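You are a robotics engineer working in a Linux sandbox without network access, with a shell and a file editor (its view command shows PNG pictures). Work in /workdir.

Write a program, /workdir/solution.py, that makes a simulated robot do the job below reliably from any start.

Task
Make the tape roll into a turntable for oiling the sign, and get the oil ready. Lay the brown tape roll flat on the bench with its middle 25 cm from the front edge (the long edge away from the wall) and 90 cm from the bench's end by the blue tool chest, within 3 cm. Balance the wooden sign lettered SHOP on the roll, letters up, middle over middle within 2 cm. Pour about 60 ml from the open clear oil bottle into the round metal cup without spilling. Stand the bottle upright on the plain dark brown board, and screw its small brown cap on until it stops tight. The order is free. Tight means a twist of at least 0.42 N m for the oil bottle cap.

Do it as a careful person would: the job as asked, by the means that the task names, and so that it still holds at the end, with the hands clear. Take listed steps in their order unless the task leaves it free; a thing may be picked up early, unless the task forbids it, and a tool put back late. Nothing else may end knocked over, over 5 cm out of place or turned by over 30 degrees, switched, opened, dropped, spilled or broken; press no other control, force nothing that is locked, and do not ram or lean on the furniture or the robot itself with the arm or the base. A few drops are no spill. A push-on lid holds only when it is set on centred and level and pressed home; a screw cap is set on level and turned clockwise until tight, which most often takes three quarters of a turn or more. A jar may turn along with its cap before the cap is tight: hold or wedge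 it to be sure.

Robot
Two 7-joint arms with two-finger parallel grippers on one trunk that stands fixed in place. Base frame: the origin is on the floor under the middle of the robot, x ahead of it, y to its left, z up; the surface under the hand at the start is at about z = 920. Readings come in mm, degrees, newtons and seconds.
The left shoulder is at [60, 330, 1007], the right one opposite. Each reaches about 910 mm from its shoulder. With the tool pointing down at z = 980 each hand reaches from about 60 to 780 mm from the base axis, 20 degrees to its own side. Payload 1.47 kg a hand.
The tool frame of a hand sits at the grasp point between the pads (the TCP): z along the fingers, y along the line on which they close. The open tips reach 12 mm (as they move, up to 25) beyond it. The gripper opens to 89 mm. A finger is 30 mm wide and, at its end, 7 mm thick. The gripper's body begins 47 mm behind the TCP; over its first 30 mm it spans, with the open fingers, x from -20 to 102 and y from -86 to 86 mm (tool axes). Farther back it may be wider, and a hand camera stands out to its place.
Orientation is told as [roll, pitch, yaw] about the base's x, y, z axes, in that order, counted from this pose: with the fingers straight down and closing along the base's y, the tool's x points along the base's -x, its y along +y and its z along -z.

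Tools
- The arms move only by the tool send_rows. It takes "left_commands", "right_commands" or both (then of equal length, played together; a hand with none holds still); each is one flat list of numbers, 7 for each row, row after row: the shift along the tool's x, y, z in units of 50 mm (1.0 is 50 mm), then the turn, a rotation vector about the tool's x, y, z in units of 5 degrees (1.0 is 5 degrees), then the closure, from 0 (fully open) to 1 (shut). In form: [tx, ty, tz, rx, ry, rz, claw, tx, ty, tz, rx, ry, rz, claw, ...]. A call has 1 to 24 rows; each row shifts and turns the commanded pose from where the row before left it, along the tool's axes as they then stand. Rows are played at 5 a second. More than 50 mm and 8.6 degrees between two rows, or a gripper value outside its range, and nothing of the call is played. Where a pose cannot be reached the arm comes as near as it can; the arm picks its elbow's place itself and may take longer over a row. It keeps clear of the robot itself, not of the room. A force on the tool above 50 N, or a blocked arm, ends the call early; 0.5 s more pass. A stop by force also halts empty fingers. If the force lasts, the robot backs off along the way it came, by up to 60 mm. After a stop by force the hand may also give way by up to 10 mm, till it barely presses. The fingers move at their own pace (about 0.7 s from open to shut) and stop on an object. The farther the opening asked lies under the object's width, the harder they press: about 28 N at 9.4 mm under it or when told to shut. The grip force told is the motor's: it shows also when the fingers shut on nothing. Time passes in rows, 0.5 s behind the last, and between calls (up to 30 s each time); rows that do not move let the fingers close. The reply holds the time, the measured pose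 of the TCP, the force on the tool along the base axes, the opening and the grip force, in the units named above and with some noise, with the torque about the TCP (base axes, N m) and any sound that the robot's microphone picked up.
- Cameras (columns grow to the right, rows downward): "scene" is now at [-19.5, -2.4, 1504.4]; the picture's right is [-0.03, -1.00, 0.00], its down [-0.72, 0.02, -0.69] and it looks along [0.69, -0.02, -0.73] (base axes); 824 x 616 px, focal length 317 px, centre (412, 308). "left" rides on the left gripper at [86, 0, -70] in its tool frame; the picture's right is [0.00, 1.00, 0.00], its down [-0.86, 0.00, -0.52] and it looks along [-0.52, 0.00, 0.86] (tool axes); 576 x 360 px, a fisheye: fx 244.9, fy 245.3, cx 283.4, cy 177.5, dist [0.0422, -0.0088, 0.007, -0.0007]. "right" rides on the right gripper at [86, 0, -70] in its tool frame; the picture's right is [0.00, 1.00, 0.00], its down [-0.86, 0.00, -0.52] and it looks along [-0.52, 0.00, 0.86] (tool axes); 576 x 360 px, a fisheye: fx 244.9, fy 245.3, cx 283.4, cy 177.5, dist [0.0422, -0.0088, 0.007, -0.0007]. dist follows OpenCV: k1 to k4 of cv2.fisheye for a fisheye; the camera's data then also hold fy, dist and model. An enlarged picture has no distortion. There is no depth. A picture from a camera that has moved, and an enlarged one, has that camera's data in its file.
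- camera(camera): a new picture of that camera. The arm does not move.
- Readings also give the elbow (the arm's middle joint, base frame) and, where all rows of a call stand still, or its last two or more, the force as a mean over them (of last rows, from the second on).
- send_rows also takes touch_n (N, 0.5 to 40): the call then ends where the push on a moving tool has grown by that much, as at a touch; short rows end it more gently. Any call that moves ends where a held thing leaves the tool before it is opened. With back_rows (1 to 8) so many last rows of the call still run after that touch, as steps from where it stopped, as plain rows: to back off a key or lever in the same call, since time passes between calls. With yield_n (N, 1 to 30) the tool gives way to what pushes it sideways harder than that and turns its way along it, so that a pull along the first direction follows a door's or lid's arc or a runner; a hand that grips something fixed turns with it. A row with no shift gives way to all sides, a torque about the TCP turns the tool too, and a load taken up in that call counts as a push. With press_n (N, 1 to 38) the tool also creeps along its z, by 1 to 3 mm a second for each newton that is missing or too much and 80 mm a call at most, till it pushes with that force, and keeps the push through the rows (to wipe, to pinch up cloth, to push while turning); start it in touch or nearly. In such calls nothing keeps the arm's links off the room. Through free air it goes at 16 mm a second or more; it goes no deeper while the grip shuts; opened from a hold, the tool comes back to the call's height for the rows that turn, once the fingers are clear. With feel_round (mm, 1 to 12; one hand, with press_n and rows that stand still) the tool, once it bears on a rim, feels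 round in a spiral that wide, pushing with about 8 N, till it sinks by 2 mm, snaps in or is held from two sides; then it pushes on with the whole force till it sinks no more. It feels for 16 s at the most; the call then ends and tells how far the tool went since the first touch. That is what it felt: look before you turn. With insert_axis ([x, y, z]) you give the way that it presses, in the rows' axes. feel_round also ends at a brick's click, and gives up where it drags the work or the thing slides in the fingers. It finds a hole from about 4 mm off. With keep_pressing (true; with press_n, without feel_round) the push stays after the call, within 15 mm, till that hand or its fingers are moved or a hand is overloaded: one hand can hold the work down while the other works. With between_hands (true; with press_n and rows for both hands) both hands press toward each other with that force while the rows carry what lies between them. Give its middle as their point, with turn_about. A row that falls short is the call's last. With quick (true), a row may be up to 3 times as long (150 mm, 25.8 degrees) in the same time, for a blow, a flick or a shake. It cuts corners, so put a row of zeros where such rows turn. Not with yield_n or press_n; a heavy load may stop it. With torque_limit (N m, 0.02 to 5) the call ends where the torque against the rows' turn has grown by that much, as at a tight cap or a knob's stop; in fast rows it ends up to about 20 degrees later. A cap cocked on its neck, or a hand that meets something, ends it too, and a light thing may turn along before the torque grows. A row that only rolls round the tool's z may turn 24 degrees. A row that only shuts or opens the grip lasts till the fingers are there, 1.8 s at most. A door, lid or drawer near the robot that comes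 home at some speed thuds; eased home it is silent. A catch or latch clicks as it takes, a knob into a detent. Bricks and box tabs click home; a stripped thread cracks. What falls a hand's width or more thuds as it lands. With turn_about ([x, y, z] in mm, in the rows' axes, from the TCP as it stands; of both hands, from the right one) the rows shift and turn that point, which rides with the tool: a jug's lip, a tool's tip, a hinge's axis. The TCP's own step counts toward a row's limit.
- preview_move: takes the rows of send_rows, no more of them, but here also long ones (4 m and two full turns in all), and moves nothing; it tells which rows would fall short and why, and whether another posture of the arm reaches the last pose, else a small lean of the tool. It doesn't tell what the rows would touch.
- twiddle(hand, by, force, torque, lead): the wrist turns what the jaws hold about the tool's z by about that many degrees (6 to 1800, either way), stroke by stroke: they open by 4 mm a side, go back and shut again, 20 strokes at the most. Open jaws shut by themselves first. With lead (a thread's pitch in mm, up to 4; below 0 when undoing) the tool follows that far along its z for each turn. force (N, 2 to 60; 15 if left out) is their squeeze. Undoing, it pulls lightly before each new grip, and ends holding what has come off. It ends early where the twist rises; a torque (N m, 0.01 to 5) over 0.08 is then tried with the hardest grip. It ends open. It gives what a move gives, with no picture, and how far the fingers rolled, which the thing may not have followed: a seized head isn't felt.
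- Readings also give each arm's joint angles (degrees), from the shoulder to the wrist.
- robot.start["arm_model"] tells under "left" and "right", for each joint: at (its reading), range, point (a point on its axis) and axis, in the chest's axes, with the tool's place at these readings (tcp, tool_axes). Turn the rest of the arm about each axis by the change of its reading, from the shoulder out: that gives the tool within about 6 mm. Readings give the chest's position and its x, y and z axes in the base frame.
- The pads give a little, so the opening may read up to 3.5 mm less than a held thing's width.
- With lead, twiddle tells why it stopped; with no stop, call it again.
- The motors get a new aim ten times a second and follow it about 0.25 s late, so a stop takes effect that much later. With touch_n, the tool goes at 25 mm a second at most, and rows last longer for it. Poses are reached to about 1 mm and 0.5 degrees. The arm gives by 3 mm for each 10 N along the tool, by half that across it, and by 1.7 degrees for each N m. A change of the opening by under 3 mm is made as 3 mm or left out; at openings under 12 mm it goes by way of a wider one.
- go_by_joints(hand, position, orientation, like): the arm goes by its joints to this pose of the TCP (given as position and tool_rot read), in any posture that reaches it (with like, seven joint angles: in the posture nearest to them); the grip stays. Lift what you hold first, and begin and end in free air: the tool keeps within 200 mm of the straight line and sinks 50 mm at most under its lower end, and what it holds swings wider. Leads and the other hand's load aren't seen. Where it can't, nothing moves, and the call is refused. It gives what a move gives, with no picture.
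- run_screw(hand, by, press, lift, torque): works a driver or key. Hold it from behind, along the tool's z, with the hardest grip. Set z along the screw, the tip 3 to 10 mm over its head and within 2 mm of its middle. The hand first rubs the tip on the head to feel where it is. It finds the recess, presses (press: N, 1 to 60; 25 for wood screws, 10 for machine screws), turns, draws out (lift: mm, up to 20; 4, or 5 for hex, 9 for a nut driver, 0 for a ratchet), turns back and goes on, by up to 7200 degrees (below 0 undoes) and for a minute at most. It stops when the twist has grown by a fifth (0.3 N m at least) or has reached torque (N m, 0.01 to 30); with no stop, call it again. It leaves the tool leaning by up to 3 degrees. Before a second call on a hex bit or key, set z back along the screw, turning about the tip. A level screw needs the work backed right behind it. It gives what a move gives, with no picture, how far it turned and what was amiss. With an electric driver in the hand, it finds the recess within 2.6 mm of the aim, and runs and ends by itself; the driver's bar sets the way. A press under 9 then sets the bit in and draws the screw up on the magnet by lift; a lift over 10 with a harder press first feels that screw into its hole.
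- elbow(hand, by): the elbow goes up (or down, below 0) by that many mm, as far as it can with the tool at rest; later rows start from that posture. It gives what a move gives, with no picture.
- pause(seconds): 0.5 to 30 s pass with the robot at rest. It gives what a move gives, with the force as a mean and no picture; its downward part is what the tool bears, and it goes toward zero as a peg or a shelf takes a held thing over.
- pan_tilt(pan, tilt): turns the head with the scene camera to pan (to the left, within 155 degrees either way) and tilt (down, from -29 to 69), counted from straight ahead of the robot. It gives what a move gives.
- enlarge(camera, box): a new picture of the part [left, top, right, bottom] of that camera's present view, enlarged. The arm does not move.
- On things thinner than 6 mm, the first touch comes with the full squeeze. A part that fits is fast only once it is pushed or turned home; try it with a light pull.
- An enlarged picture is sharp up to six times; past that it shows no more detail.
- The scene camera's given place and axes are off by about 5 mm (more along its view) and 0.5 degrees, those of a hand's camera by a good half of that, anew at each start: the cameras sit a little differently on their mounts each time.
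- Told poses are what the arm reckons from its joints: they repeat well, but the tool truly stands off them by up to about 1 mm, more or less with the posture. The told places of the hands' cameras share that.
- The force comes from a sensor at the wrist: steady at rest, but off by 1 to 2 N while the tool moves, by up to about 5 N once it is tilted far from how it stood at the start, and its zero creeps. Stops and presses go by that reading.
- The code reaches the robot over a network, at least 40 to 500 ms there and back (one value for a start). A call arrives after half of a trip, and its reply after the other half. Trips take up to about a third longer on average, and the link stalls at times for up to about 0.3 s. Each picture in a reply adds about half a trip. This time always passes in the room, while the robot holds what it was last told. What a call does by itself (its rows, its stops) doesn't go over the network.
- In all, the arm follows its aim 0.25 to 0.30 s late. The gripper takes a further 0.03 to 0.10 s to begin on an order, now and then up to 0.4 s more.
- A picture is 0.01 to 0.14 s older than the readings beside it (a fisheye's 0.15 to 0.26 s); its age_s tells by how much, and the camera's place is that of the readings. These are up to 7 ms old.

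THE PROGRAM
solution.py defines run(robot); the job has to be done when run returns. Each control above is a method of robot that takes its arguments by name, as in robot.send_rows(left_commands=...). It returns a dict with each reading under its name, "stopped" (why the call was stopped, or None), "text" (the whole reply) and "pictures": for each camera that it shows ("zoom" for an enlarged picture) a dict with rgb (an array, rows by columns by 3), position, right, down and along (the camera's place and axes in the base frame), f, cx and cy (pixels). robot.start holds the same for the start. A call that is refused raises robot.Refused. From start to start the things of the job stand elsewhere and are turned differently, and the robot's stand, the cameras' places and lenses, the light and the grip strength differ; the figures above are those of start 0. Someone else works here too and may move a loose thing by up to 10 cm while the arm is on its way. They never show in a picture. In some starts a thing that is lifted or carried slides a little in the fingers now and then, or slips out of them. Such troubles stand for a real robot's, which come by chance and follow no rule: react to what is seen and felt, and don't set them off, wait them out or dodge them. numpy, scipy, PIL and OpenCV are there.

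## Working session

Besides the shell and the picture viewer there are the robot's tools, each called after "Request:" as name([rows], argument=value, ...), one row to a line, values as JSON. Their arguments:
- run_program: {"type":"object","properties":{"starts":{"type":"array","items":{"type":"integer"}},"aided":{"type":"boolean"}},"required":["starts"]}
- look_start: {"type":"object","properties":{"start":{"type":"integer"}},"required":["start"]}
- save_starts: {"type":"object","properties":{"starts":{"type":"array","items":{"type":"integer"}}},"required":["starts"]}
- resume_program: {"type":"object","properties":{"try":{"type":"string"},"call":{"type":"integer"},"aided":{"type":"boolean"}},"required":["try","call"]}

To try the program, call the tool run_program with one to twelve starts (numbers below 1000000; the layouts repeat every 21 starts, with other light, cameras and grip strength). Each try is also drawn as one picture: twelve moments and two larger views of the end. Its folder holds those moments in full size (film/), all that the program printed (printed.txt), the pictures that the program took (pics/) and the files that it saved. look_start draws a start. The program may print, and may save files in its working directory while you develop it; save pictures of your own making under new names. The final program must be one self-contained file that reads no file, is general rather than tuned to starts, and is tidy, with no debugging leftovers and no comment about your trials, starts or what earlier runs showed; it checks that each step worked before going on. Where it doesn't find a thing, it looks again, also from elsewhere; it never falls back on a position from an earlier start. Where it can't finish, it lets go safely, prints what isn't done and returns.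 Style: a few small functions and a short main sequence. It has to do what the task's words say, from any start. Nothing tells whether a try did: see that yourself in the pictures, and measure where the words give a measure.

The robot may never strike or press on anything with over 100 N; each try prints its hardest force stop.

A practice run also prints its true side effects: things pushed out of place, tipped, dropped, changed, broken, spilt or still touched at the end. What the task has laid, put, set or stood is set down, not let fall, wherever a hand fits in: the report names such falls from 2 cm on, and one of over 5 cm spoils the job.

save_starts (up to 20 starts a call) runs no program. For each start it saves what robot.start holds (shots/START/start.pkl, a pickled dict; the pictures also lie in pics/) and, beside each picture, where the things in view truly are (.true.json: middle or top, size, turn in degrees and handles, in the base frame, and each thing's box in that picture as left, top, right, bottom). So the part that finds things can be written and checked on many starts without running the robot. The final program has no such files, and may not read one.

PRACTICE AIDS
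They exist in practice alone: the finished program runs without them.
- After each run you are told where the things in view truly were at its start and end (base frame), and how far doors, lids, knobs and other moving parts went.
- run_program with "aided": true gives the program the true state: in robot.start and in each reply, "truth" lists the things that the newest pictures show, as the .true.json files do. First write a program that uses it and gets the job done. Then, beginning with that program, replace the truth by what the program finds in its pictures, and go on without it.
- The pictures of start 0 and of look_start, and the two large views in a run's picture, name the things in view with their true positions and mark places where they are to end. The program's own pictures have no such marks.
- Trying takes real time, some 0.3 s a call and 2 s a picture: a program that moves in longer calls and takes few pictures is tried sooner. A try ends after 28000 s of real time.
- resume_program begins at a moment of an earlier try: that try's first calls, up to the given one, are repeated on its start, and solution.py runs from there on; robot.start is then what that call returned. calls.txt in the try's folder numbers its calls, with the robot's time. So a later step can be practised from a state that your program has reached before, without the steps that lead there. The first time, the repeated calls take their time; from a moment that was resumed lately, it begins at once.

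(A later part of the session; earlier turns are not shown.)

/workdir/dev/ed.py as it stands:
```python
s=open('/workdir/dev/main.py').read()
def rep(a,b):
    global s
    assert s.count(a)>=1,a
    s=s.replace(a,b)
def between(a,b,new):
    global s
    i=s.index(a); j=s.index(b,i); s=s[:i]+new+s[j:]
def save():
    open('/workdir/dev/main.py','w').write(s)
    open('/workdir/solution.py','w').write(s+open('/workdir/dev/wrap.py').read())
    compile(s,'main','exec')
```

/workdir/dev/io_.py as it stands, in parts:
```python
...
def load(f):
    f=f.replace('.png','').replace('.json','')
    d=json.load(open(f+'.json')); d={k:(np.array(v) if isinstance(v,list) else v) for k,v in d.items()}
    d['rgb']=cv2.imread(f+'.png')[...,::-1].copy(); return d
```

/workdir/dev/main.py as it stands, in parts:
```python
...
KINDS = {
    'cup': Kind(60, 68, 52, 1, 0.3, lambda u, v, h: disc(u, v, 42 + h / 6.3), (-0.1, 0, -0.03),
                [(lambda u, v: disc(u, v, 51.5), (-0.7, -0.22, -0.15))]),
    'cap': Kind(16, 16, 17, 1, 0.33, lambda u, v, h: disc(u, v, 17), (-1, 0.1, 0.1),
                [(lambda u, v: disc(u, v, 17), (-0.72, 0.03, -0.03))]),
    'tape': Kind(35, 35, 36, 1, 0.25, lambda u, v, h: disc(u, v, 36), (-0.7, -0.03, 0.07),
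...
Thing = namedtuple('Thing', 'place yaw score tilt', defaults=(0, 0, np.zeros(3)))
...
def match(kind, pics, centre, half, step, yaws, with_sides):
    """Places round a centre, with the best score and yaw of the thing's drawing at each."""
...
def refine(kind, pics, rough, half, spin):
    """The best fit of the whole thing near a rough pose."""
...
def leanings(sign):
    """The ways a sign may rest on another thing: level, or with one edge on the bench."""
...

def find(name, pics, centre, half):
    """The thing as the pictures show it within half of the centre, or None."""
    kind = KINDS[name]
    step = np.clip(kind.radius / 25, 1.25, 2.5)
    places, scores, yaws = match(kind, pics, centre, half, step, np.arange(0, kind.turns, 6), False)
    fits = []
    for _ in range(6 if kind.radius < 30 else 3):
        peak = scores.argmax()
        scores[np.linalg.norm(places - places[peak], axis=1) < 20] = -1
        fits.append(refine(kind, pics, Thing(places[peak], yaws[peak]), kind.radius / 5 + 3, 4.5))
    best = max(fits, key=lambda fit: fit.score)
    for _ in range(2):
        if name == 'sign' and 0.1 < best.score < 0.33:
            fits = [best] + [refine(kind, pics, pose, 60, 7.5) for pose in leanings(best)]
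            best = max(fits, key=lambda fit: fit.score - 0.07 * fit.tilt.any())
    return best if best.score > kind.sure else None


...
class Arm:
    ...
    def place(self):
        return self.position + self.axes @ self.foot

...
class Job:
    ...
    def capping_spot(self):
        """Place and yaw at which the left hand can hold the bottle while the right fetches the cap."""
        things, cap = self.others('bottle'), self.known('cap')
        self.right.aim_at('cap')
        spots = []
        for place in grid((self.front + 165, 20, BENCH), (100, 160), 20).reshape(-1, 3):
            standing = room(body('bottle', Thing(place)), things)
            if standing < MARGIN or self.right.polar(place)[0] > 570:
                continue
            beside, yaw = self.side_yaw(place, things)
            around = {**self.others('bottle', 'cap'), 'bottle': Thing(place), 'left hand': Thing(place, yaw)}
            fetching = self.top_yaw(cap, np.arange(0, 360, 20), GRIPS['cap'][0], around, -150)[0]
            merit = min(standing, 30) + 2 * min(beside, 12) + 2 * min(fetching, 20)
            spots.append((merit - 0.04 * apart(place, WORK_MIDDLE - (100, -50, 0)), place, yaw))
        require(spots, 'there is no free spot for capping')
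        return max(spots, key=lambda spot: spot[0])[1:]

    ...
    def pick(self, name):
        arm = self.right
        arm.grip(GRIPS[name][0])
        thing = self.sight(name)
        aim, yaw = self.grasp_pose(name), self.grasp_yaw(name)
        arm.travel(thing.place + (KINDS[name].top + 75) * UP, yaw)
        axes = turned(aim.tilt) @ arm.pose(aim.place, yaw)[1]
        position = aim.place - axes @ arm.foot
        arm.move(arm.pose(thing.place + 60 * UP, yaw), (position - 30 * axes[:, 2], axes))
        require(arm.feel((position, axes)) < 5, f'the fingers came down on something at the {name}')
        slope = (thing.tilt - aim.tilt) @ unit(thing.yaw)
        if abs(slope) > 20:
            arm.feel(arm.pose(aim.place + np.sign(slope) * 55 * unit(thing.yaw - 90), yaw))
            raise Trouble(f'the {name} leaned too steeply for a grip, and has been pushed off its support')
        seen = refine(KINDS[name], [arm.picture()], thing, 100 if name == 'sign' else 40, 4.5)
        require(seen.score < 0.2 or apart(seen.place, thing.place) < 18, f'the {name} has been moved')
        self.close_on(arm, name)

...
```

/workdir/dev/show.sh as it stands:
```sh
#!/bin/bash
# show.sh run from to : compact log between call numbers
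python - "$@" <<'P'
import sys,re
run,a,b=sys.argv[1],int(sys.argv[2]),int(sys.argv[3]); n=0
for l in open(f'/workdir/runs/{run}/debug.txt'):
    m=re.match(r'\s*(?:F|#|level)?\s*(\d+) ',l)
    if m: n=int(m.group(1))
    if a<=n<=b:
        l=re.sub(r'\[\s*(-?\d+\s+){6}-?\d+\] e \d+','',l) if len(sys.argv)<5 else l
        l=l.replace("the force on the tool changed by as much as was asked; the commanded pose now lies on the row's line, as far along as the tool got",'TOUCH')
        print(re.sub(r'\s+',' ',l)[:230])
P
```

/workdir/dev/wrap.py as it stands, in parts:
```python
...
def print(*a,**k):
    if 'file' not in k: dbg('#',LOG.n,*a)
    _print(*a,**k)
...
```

Request:
run_program(starts=[0,13,15,17,18], aided=true)

```text
start 0: the program ran to its end; ended at 489 s after 194 calls; force stops 0; side effects: shop sign tipped; shop sign was dropped, not set down; picture: runs/021_start0/film.png
truly, at the start (base frame, mm): tape roll middle [371.0, -196.0, 937.0], turned 95.0 degrees; bench wing top top [820.0, 130.0, 920.0], turned -90.0 degrees; engraved shop sign middle [751.0, -344.0, 929.0], turned -90.0 degrees; finishing oil bottle middle [692.0, -133.0, 1004.0], turned 15.0 degrees; oil cup middle [482.0, 329.0, 950.0], turned 3.0 degrees; walnut blank middle [675.0, 54.0, 929.0], turned 4.0 degrees; oil bottle cap middle [450.0, -60.0, 928.0], turned -90.0 degrees; sanding block middle [685.0, 255.0, 935.0], turned -18.0 degrees
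truly, at the end (base frame, mm): tape roll middle [580.0, -147.0, 937.0], turned 91.0 degrees; bench wing top top [820.0, 130.0, 920.0], turned -90.0 degrees; engraved shop sign middle [653.0, -146.0, 957.0], turned -74.0 degrees; finishing oil bottle middle [692.0, -133.0, 1004.0], turned 15.0 degrees; oil cup middle [482.0, 329.0, 950.0], turned 3.0 degrees; walnut blank middle [675.0, 54.0, 929.0], turned 4.0 degrees; rubber stamp middle [650.0, 475.0, 959.0], turned -78.0 degrees; job card middle [660.0, 620.0, 920.0], turned -97.0 degrees; sponge middle [675.0, 365.0, 936.0]
measure_bench done 
find_things done 
_skip done 
_skip done 
_skip done 
_skip done 
lay_tape: the fingers did not close on the tape
lay_tape done 
balance_sign: injected drop
balance_sign: there is no room for the hand at the sign
balance_sign: there is no room for the hand at the sign
balance_sign: there is no room for the hand at the sign
balance_sign: there is no room for the hand at the sign
balance_sign: there is no room for the hand at the sign
Not done: balance sign

start 13: the program ran to its end; ended at 433 s after 191 calls; force stops 0; side effects: none; picture: runs/021_start13/film.png
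truly, at the start (base frame, mm): tape roll middle [506.0, -307.0, 937.0], turned 95.0 degrees; bench wing top top [820.0, 130.0, 920.0], turned -90.0 degrees; engraved shop sign middle [692.0, -372.0, 929.0], turned -90.0 degrees; finishing oil bottle middle [573.0, -19.0, 1004.0], turned -164.0 degrees; oil cup middle [480.0, 390.0, 950.0], turned -129.0 degrees; walnut blank middle [753.0, -25.0, 929.0], turned 88.0 degrees; oil bottle cap middle [450.0, -60.0, 928.0], turned -90.0 degrees
truly, at the end (base frame, mm): tape roll middle [584.0, -145.0, 937.0], turned 94.0 degrees; bench wing top top [820.0, 130.0, 920.0], turned -90.0 degrees; engraved shop sign middle [585.0, -142.0, 964.0], turned -30.0 degrees; finishing oil bottle middle [573.0, -19.0, 1004.0], turned -164.0 degrees; oil cup middle [480.0, 390.0, 950.0], turned -129.0 degrees; walnut blank middle [770.0, -5.0, 929.0], turned 90.0 degrees; rubber stamp middle [650.0, 475.0, 959.0], turned -78.0 degrees; job card middle [660.0, 620.0, 920.0], turned -97.0 degrees; sponge middle [675.0, 365.0, 936.0]
measure_bench done 
find_things done 
_skip done 
_skip done 
_skip done 
_skip done 
lay_tape done 
balance_sign: injected drop
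balance_sign: the fingers came down on something at the sign
balance_sign: the fingers came down on something at the sign
balance_sign: the sign leaned too steeply for a grip, and has been pushed off its support
balance_sign done 
The job is done.

start 15: the program ran to its end; ended at 186 s after 112 calls; force stops 0; side effects: none; picture: runs/021_start15/film.png
truly, at the start (base frame, mm): tape roll middle [457.0, -306.0, 937.0], turned 176.0 degrees; bench wing top top [770.0, 80.0, 920.0], turned -90.0 degrees; engraved shop sign middle [673.0, -298.0, 929.0], turned -90.0 degrees; finishing oil bottle middle [490.0, 27.0, 1004.0], turned -153.0 degrees; oil cup middle [492.0, 358.0, 950.0], turned -66.0 degrees; walnut blank middle [677.0, 84.0, 929.0], turned 1.0 degrees; oil bottle cap middle [400.0, -110.0, 928.0], turned -90.0 degrees; sanding block middle [635.0, 205.0, 935.0], turned -18.0 degrees; sponge middle [625.0, 315.0, 936.0]
truly, at the end (base frame, mm): tape roll middle [535.0, -193.0, 937.0], turned -179.0 degrees; bench wing top top [770.0, 80.0, 920.0], turned -90.0 degrees; engraved shop sign middle [536.0, -192.0, 964.0], turned -90.0 degrees; finishing oil bottle middle [490.0, 27.0, 1004.0], turned -153.0 degrees; oil cup middle [492.0, 358.0, 950.0], turned -66.0 degrees; walnut blank middle [677.0, 84.0, 929.0], turned 1.0 degrees; rubber stamp middle [600.0, 425.0, 959.0], turned -78.0 degrees; job card middle [610.0, 570.0, 920.0], turned -97.0 degrees; sponge middle [625.0, 315.0, 936.0]
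measure_bench done 
find_things done 
_skip done 
_skip done 
_skip done 
_skip done 
lay_tape done 
balance_sign: injected drop
balance_sign done 
The job is done.

start 17: the program ran to its end; ended at 170 s after 112 calls; force stops 0; side effects: none; picture: runs/021_start17/film.png
truly, at the start (base frame, mm): tape roll middle [451.0, -207.0, 937.0], turned -88.0 degrees; bench wing top top [770.0, 130.0, 920.0], turned -90.0 degrees; engraved shop sign middle [624.0, -183.0, 929.0], turned -90.0 degrees; finishing oil bottle middle [528.0, -7.0, 1004.0], turned -102.0 degrees; oil cup middle [428.0, 327.0, 950.0], turned 144.0 degrees; walnut blank middle [576.0, 125.0, 929.0], turned -174.0 degrees; oil bottle cap middle [400.0, -60.0, 928.0], turned -90.0 degrees; sanding block middle [635.0, 255.0, 935.0], turned -18.0 degrees
truly, at the end (base frame, mm): tape roll middle [534.0, -143.0, 937.0], turned -117.0 degrees; bench wing top top [770.0, 130.0, 920.0], turned -90.0 degrees; engraved shop sign middle [539.0, -143.0, 964.0], turned -40.0 degrees; finishing oil bottle middle [528.0, -7.0, 1004.0], turned -102.0 degrees; oil cup middle [428.0, 327.0, 950.0], turned 144.0 degrees; walnut blank middle [576.0, 125.0, 929.0], turned -174.0 degrees; rubber stamp middle [600.0, 475.0, 959.0], turned -78.0 degrees; job card middle [610.0, 620.0, 920.0], turned -97.0 degrees; sponge middle [625.0, 365.0, 936.0]; bench brush middle [735.0, 390.0, 959.0], turned -88.0 degrees
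measure_bench done 
find_things done 
_skip done 
_skip done 
_skip done 
_skip done 
lay_tape done 
balance_sign: injected drop
balance_sign done 
The job is done.

start 18: the program ran to its end; ended at 623 s after 225 calls; force stops 0; side effects: none; picture: runs/021_start18/film.png
truly, at the start (base frame, mm): tape roll middle [375.0, -434.0, 937.0], turned -179.0 degrees; bench wing top top [770.0, 80.0, 920.0], turned -90.0 degrees; engraved shop sign middle [564.0, -390.0, 929.0], turned -90.0 degrees; finishing oil bottle middle [383.0, 116.0, 1004.0], turned 7.0 degrees; oil cup middle [419.0, 342.0, 950.0], turned 101.0 degrees; walnut blank middle [617.0, -21.0, 929.0], turned -138.0 degrees; oil bottle cap middle [400.0, -110.0, 928.0], turned -90.0 degrees; sanding block middle [635.0, 205.0, 935.0], turned -18.0 degrees; sponge middle [625.0, 315.0, 936.0]
truly, at the end (base frame, mm): tape roll middle [534.0, -194.0, 937.0], turned -179.0 degrees; bench wing top top [770.0, 80.0, 920.0], turned -90.0 degrees; engraved shop sign middle [534.0, -193.0, 964.0], turned -69.0 degrees; finishing oil bottle middle [383.0, 116.0, 1004.0], turned 7.0 degrees; oil cup middle [419.0, 342.0, 950.0], turned 101.0 degrees; walnut blank middle [617.0, -21.0, 929.0], turned -138.0 degrees; rubber stamp middle [600.0, 425.0, 959.0], turned -78.0 degrees; job card middle [610.0, 570.0, 920.0], turned -97.0 degrees; sponge middle [625.0, 315.0, 936.0]
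measure_bench done 
find_things done 
_skip done 
_skip done 
_skip done 
_skip done 
lay_tape done 
balance_sign: injected drop
balance_sign: the sign was not seen
balance_sign: the sign was not seen
balance_sign: the sign was not seen
balance_sign: the sign was not seen
balance_sign done 
The job is done.
```

```bash
cd /workdir; for r in 021_start0 021_start13 021_start18; do echo == $r; awk '/# inject/{on=1} on' runs/$r/debug.txt | grep -E "^ *(T|F|#)" | grep -vE "F [0-9]+ (cup|board|bottle|cap|tape)" | cut -c1-170 | head -42; done
```

```text
== 021_start0
# inject (50, 0)
      T engraved shop sign [748.0, -344.0, 964.0] -90.0 2
      T pine offcut [1070.0, -375.0, 947.0] -105.0 0
      T pine offcut [1070.0, -375.0, 929.0] -70.0 0
      T engraved shop sign [670.0, -334.0, 966.0] -96.0 0
      T pine offcut [1070.0, -375.0, 947.0] -105.0 0
      T pine offcut [1070.0, -375.0, 929.0] -70.0 0
      T engraved shop sign [614.0, -308.0, 965.0] -103.0 0
      T engraved shop sign [595.0, -262.0, 1102.0] -109.0 1
      T engraved shop sign [611.0, -195.0, 1105.0] -116.0 1
      T engraved shop sign [630.0, -145.0, 1103.0] -120.0 1
      T tape roll [580.0, -147.0, 937.0] 91.0 0
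      T engraved shop sign [653.0, -146.0, 957.0] -74.0 90
# 97 balance_sign: injected drop
  F 107 sign head NONE [ 632.7 -141.3  920. ] 16.3s
  F 110 sign head NONE [540. -50. 920.] 17.1s
  F 112 sign hand NONE [540. -50. 920.] 2.6s
  F 114 sign hand NONE [540. -50. 920.] 2.7s
  F 116 sign hand NONE [540. -50. 920.] 2.8s
# 118 balance_sign: there is no room for the hand at the sign
  F 125 sign head NONE [ 632.7 -141.3  920. ] 15.3s
  F 128 sign head NONE [540. -50. 920.] 19.9s
  F 130 sign hand NONE [540. -50. 920.] 2.9s
  F 132 sign hand NONE [540. -50. 920.] 3.2s
  F 134 sign hand NONE [540. -50. 920.] 3.2s
# 136 balance_sign: there is no room for the hand at the sign
  F 143 sign head NONE [ 632.7 -141.3  920. ] 18.3s
  F 146 sign head NONE [540. -50. 920.] 20.4s
  F 148 sign hand NONE [540. -50. 920.] 2.8s
  F 150 sign hand NONE [540. -50. 920.] 3.0s
  F 152 sign hand NONE [540. -50. 920.] 3.3s
# 154 balance_sign: there is no room for the hand at the sign
  F 161 sign head NONE [ 632.7 -141.3  920. ] 18.7s
  F 164 sign head NONE [540. -50. 920.] 20.0s
  F 166 sign hand NONE [540. -50. 920.] 3.2s
  F 168 sign hand NONE [540. -50. 920.] 3.2s
  F 170 sign hand NONE [540. -50. 920.] 3.2s
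# 172 balance_sign: there is no room for the hand at the sign
  F 179 sign head NONE [ 632.7 -141.3  920. ] 17.9s
  F 182 sign head NONE [540. -50. 920.] 20.8s
  F 184 sign hand NONE [540. -50. 920.] 3.2s
  F 186 sign hand NONE [540. -50. 920.] 3.4s
== 021_start13
# inject (45, 0)
      T engraved shop sign [692.0, -372.0, 962.0] -90.0 1
      T pine offcut [1070.0, -375.0, 947.0] -105.0 0
      T pine offcut [1070.0, -375.0, 929.0] -70.0 0
      T engraved shop sign [680.0, -326.0, 962.0] -78.0 0
      T pine offcut [1070.0, -375.0, 947.0] -105.0 0
      T pine offcut [1070.0, -375.0, 929.0] -70.0 0
      T engraved shop sign [667.0, -281.0, 976.0] -66.0 0
      T pine offcut [1070.0, -375.0, 947.0] -105.0 0
      T engraved shop sign [656.0, -235.0, 975.0] -54.0 0
      T engraved shop sign [643.0, -190.0, 976.0] -42.0 0
      T engraved shop sign [630.0, -144.0, 976.0] -29.0 0
      T engraved shop sign [650.0, -122.0, 949.0] -46.0 29
      T engraved shop sign [653.0, -117.0, 946.0] -47.0 30
# 76 balance_sign: injected drop
  F 86 sign head NONE [ 629.8 -143.3  920. ] 1.2s
  F 89 sign head NONE [540. -50. 920.] 2.6s
  F 91 sign hand NONE [540. -50. 920.] 12.4s
  F 93 sign hand [ 644.8 -128.4  952.6] 314.5 0.28 [-22.8  25.3  -0. ] err [ -8.2 -11.4] 12.7s
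  F 98 sign hand [ 650.9 -119.8  938.3] 312.0 0.36 [-16.1  17.8  -0. ] err [-2.1 -2.8] 5.3s
  F 100 sign hand [ 650.4 -120.   938. ] 313.0 0.38 [-15.6  18.2  -0. ] err [-2.6 -3. ] 5.3s
# 103 balance_sign: the fingers came down on something at the sign
  F 112 sign head NONE [ 650.4 -120.   938. ] 1.2s
  F 115 sign head NONE [540. -50. 920.] 2.6s
  F 117 sign hand NONE [540. -50. 920.] 12.5s
  F 119 sign hand [ 645.  -128.9  952.8] 314.5 0.28 [-22.8  25.3  -0. ] err [ -8.  -11.9] 12.6s
  F 124 sign hand [ 651.1 -119.9  938.3] 312.0 0.36 [-16.1  17.8  -0. ] err [-1.9 -2.9] 6.4s
  F 126 sign hand [ 650.4 -119.9  938. ] 313.0 0.37 [-15.6  18.2  -0. ] err [-2.6 -2.9] 6.5s
# 129 balance_sign: the fingers came down on something at the sign
  F 138 sign head NONE [ 650.4 -119.9  938. ] 1.4s
  F 141 sign head NONE [540. -50. 920.] 3.2s
  F 143 sign hand NONE [540. -50. 920.] 14.2s
  F 145 sign hand [ 644.6 -128.5  952.9] 314.5 0.29 [-22.8  25.3  -0. ] err [ -8.4 -11.5] 13.7s
  F 150 sign hand [ 651.1 -120.   938.2] 312.0 0.35 [-16.1  17.8  -0. ] err [-1.9 -3. ] 5.8s
  F 152 sign hand [ 650.7 -120.1  937.9] 313.0 0.37 [-15.6  18.2  -0. ] err [-2.3 -3.1] 6.0s
      T engraved shop sign [665.0, -105.0, 929.0] -42.0 0
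      T walnut blank [770.0, -5.0, 929.0] 90.0 0
# 156 balance_sign: the sign leaned too steeply for a grip, and has been pushed off its support
  F 165 sign head [ 645.7 -100.1  937.9] 318.0 0.35  err [-19.3   4.9] 1.5s
  F 170 sign hand [ 664.5 -104.7  920. ] 317.5 0.55  err [-0.5  0.3] 6.0s
  F 172 sign hand [ 664.5 -106.2  920. ] 318.0 0.58  err [-0.5 -1.2] 1.1s
  F 176 refine [0.  1.5 0. ] 0.51
== 021_start18
# inject (30, -70)
      T engraved shop sign [561.0, -390.0, 962.0] -90.0 1
      T engraved shop sign [562.0, -347.0, 963.0] -83.0 0
      T engraved shop sign [562.0, -304.0, 976.0] -77.0 0
      T engraved shop sign [562.0, -260.0, 976.0] -70.0 0
      T engraved shop sign [560.0, -265.0, 954.0] -74.0 15
# 75 balance_sign: injected drop
  F 85 sign head NONE [ 561.  -258.2  920. ] 13.7s
  F 88 sign head NONE [540. -50. 920.] 16.3s
  F 90 sign hand [ 555.9 -260.4  943.4] 284.5 0.32 [15.5  4.   0. ] err [-4.1  4.6] 12.3s
  F 99 sign hand [ 555.2 -266.8  938.8] 286.5 0.45 [10.5  3.1  0. ] err [-4.8 -1.8] 5.5s
  F 101 sign hand [ 554.4 -259.   949.6] 285.0 0.45 [15.5  4.1  0. ] err [-5.6  6. ] 5.5s
  F 103 sign hand NONE [ 554.4 -259.   949.6] 9.0s
  F 105 sign hand NONE [ 554.4 -259.   949.6] 8.5s
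# 105 balance_sign: the sign was not seen
  F 114 sign head NONE [ 554.4 -259.   949.6] 16.1s
  F 117 sign head NONE [540. -50. 920.] 17.6s
  F 119 sign hand [ 551.2 -253.9  954.5] 284.5 0.32 [15.7  3.3  0. ] err [-8.8 11.1] 15.1s
  F 128 sign hand NONE [ 551.2 -253.9  954.5] 10.4s
  F 130 sign hand NONE [ 551.2 -253.9  954.5] 9.8s
# 130 balance_sign: the sign was not seen
  F 139 sign head NONE [ 551.2 -253.9  954.5] 14.8s
  F 142 sign head NONE [540. -50. 920.] 18.3s
  F 144 sign hand [ 551.7 -254.5  954.5] 284.5 0.32 [15.7  3.3  0. ] err [-8.3 10.5] 13.8s
  F 153 sign hand NONE [ 551.7 -254.5  954.5] 10.8s
  F 155 sign hand NONE [ 551.7 -254.5  954.5] 10.9s
# 155 balance_sign: the sign was not seen
  F 164 sign head NONE [ 551.7 -254.5  954.5] 17.1s
  F 167 sign head NONE [540. -50. 920.] 18.4s
  F 169 sign hand [ 551.8 -253.8  954.5] 284.5 0.32 [15.7  3.3  0. ] err [-8.2 11.2] 15.3s
  F 178 sign hand NONE [ 551.8 -253.8  954.5] 11.0s
  F 180 sign hand NONE [ 551.8 -253.8  954.5] 11.0s
# 180 balance_sign: the sign was not seen
  F 189 sign head NONE [ 551.8 -253.8  954.5] 15.3s
  F 192 sign head NONE [540. -50. 920.] 18.0s
  F 194 sign hand [ 555.1 -259.8  943.2] 284.5 0.32 [15.5  4.   0. ] err [-4.9  5.2] 14.6s
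  F 203 sign hand [ 554.2 -259.5  949.3] 285.5 0.45 [15.2  4.9  0. ] err [-5.8  5.5] 6.0s
  F 207 refine [-0.  -1.4 -0.4] 0.52
      T engraved shop sign [556.0, -267.0, 953.0] -73.0 15
      T engraved shop sign [556.0, -265.0, 973.0] -73.0 0
      T engraved shop sign [545.0, -229.0, 973.0] -71.0 0
      T engraved shop sign [533.0, -194.0, 973.0] -69.0 0
```

View /workdir/runs/021_start0/film.png

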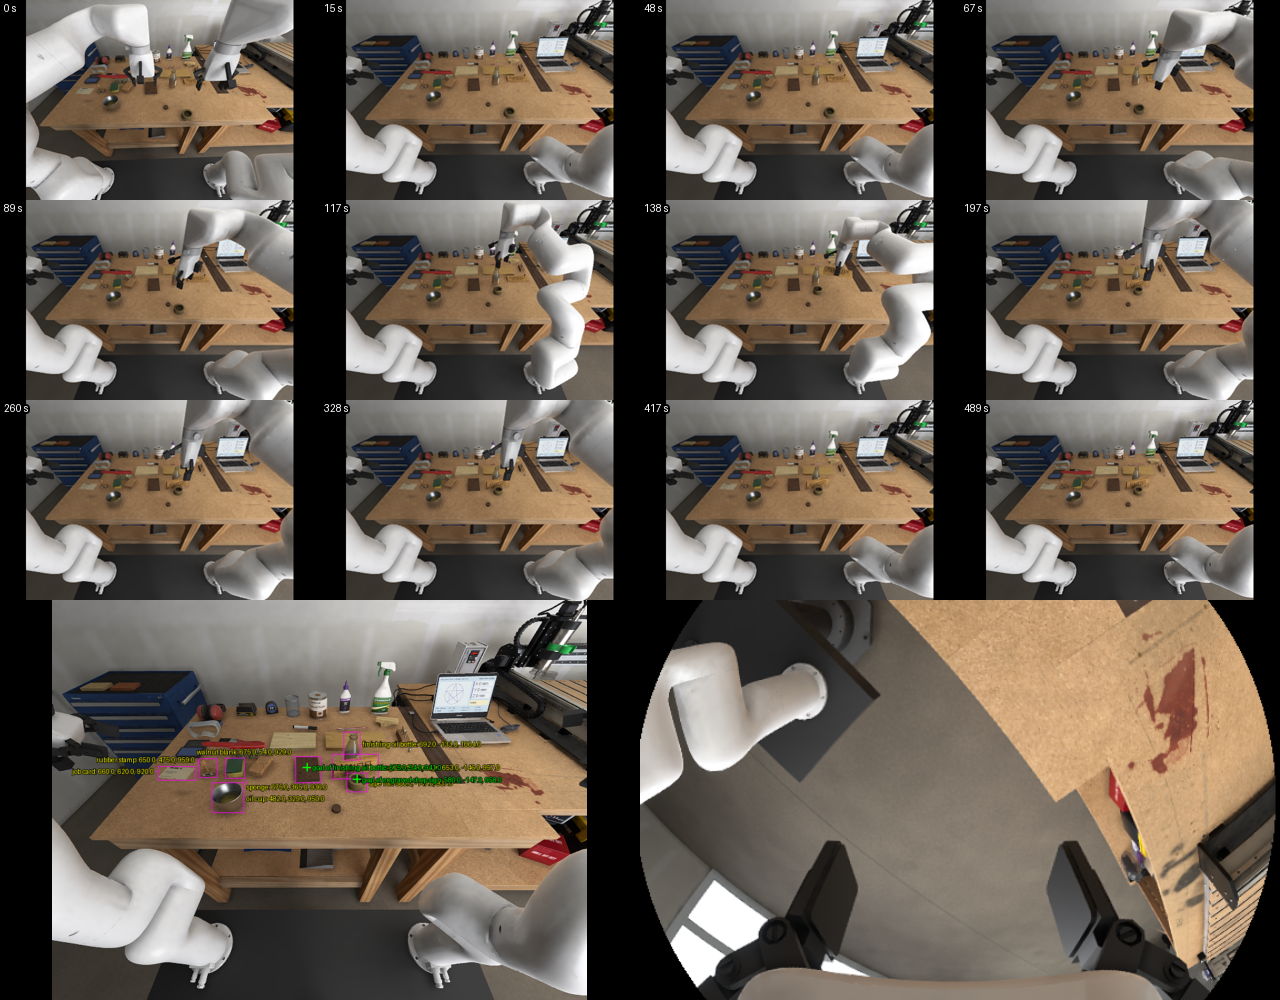

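```bash
cd /workdir/dev; cat > tl2.py <<'E'
import sys,glob; sys.path.insert(0,'/workdir/dev')
from main import *; from io_ import load
run='/workdir/runs/021_start18'
calls=[l.split() for l in open(run+'/calls.txt') if l[:1].isdigit()]
cam=[int(c[0]) for c in calls if c[3]=='camera']
ps=[f for f in sorted(glob.glob(run+'/pics/*.png')) if 'zoom' not in f and '/000_' not in f]
Z=dict(zip(cam,ps)); kind=KINDS['sign']
for n,c in ((103,(554.4,-259,949.6)),(128,(551.2,-253.9,954.5))):
  for z in (c[2],920):
    p=load(Z[n]); c_=np.array([c[0],c[1],z])
    places, scores, yaws = match(kind, [p], c_, 120, 2.5, np.arange(0, kind.turns, 6), False)
    for _ in range(3):
        peak = scores.argmax()
        scores[np.linalg.norm(places - places[peak], axis=1) < 20] = -1
        f=refine(kind, [p], Thing(places[peak], yaws[peak]), kind.radius / 5 + 3, 4.5); print(n,z,f.place.round(),f.yaw,round(f.score,2))
E
python tl2.py; /workdir/dev/show.sh 021_start13 99 104;  /workdir/dev/show.sh 021_start13 152 157
```

```text
103 949.6 [ 529. -166.  950.] 105.0 0.2
103 949.6 [ 557. -266.  950.] 288.0 0.19
103 949.6 [ 541. -199.  950.] 282.0 0.18
103 920 [ 560. -280.  920.] 283.5 0.24
103 920 [ 551. -246.  920.] 102.0 0.15
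103 920 [ 567. -314.  920.] 109.5 0.14
128 954.5 [ 528. -166.  954.] 106.5 0.22
128 954.5 [ 556. -270.  954.] 283.5 0.16
128 954.5 [ 537. -199.  954.] 288.0 0.17
128 920 [ 561. -281.  920.] 285.0 0.24
128 920 [ 546. -249.  920.] 106.5 0.16
128 920 [ 567. -316.  920.] 109.5 0.14
 99 send r 190.8 [651.2 -119.3 1032.0] [-0.2 0.1 131.8] [0.2 0.0 0.3] 88.8 
 F 100 sign hand [ 650.4 -120. 938. ] 313.0 0.38 [-15.6 18.2 -0. ] err [-2.6 -3. ] 5.3s 
 101 send r 197.8 [650.1 -120.5 1030.5] [0.0 -0.1 133.2] [0.4 0.1 0.2] 88.8 
 102 send r 199.5 [670.7 -142.1 974.4] [0.1 -0.1 132.7] [0.1 0.1 -0.1] 88.8 
 103 send r 201.9 [671.5 -141.5 948.4] [-0.1 -0.1 133.2] [-0.4 -0.5 2.2] 88.8 ["stopped in row 7 (right hand): TOUCH"] 
# 103 balance_sign: the fingers came down on something at the sign 
 104 send r 204.5 [670.8 -141.4 1172.2] [-12.7 6.6 132.4] [0.7 0.1 -0.9] 88.8 
 F 152 sign hand [ 650.7 -120.1 937.9] 313.0 0.37 [-15.6 18.2 -0. ] err [-2.3 -3.1] 6.0s 
 153 send r 362.0 [650.7 -120.1 1031.6] [-0.3 -0.1 132.9] [0.2 0.3 -0.1] 88.8 
 154 send r 363.5 [670.8 -142.1 972.9] [0.4 0.0 133.0] [0.2 0.3 -0.1] 88.8 
 155 send r 365.4 [670.9 -141.5 943.1] [-0.2 -0.1 133.0] [0.6 0.0 0.5] 88.8 
 T engraved shop sign [665.0, -105.0, 929.0] -42.0 0 
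 T walnut blank [770.0, -5.0, 929.0] 90.0 0 
 156 send r 367.6 [689.7 -124.4 943.7] [-0.2 -0.1 133.0] [0.6 0.3 0.2] 88.8 ["stopped in row 7 (right hand): TOUCH"] 
# 156 balance_sign: the sign leaned too steeply for a grip, and has been pushed off its support 
 157 send r 370.1 [690.0 -124.0 1174.1] [-16.6 7.9 131.9] [0.7 0.1 -0.4] 88.8 
```

```bash
cd /workdir/dev; python - <<'E'
from ed import *
between("    best = max(fits, key=lambda fit: fit.score)\n    for _ in range(2):","    return best if best.score","""    for count in (3, 1):
        fits.sort(key=merit, reverse=True)
        if name == 'sign' and 0.1 < fits[0].score < 0.33:
            fits += [refine(kind, pics, pose, 60, 7.5) for fit in fits[:count] for pose in leanings(fit)]
    best = max(fits, key=merit)
""")
rep('''def find(name, pics, centre, half):
''','''def merit(fit):
    """A leaning pose has to fit clearly better than a level one."""
    return fit.score - 0.07 * fit.tilt.any()


def find(name, pics, centre, half):
''')
rep("np.sign(slope) * 55 *","np.sign(slope) * 45 *")
rep("""            merit = min(standing, 30) + 2 * min(beside, 12) + 2 * min(fetching, 20)
            spots.append((merit - 0.04""","""            ease = min(standing, 30) + 2 * min(beside, 12) + 2 * min(fetching, 20)
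            spots.append((ease - 0.04""")
save()
E
awk 'length>120{print FILENAME": "FNR": "length}' main.py; python -m pyflakes main.py 2>&1 | head; python -m pycodestyle --max-line-length=120 main.py 2>&1 | head -3
cat > tl3.py <<'E'
import sys,glob,time; sys.path.insert(0,'/workdir/dev')
from main import *; from io_ import load
run='/workdir/runs/021_start18'
calls=[l.split() for l in open(run+'/calls.txt') if l[:1].isdigit()]
cam=[int(c[0]) for c in calls if c[3]=='camera']
ps=[f for f in sorted(glob.glob(run+'/pics/*.png')) if 'zoom' not in f and '/000_' not in f]
Z=dict(zip(cam,ps))
for n,c in ((103,(554.4,-259,949.6)),(128,(551.2,-253.9,954.5))):
    t=time.time(); print(find('sign',[load(Z[n])],np.array(c),120),time.time()-t)
E
python tl3.py
```

```text
python3.13: No module named pyflakes
python3.13: No module named pycodestyle
Thing(place=array([ 554.20227455, -260.36417832,  948.0139589 ]), yaw=np.float64(285.5), score=np.float32(0.47813082), tilt=array([15.21690426,  4.94427191,  0.        ])) 18.060693502426147
Thing(place=array([ 555.07112218, -260.43214065,  948.92524323]), yaw=np.float64(286.0), score=np.float32(0.437982), tilt=array([15.55791873,  3.73512582,  0.        ])) 17.9051730632782
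```

```bash
cd /workdir; cp dev/main.py dev/main_022.py; cp dev/main.py solution.py; grep -nE "dbg|truth|open\(|pickle" solution.py; tail -5 solution.py
```

```text
        while ready and steps and attempt(job, steps[0]):
            steps.pop(0)
        undone += [step.__name__.replace('_', ' ') for step in steps]
    free_hands(job)
    print('Not done: ' + ', '.join(undone) if undone else 'The job is done.')
```

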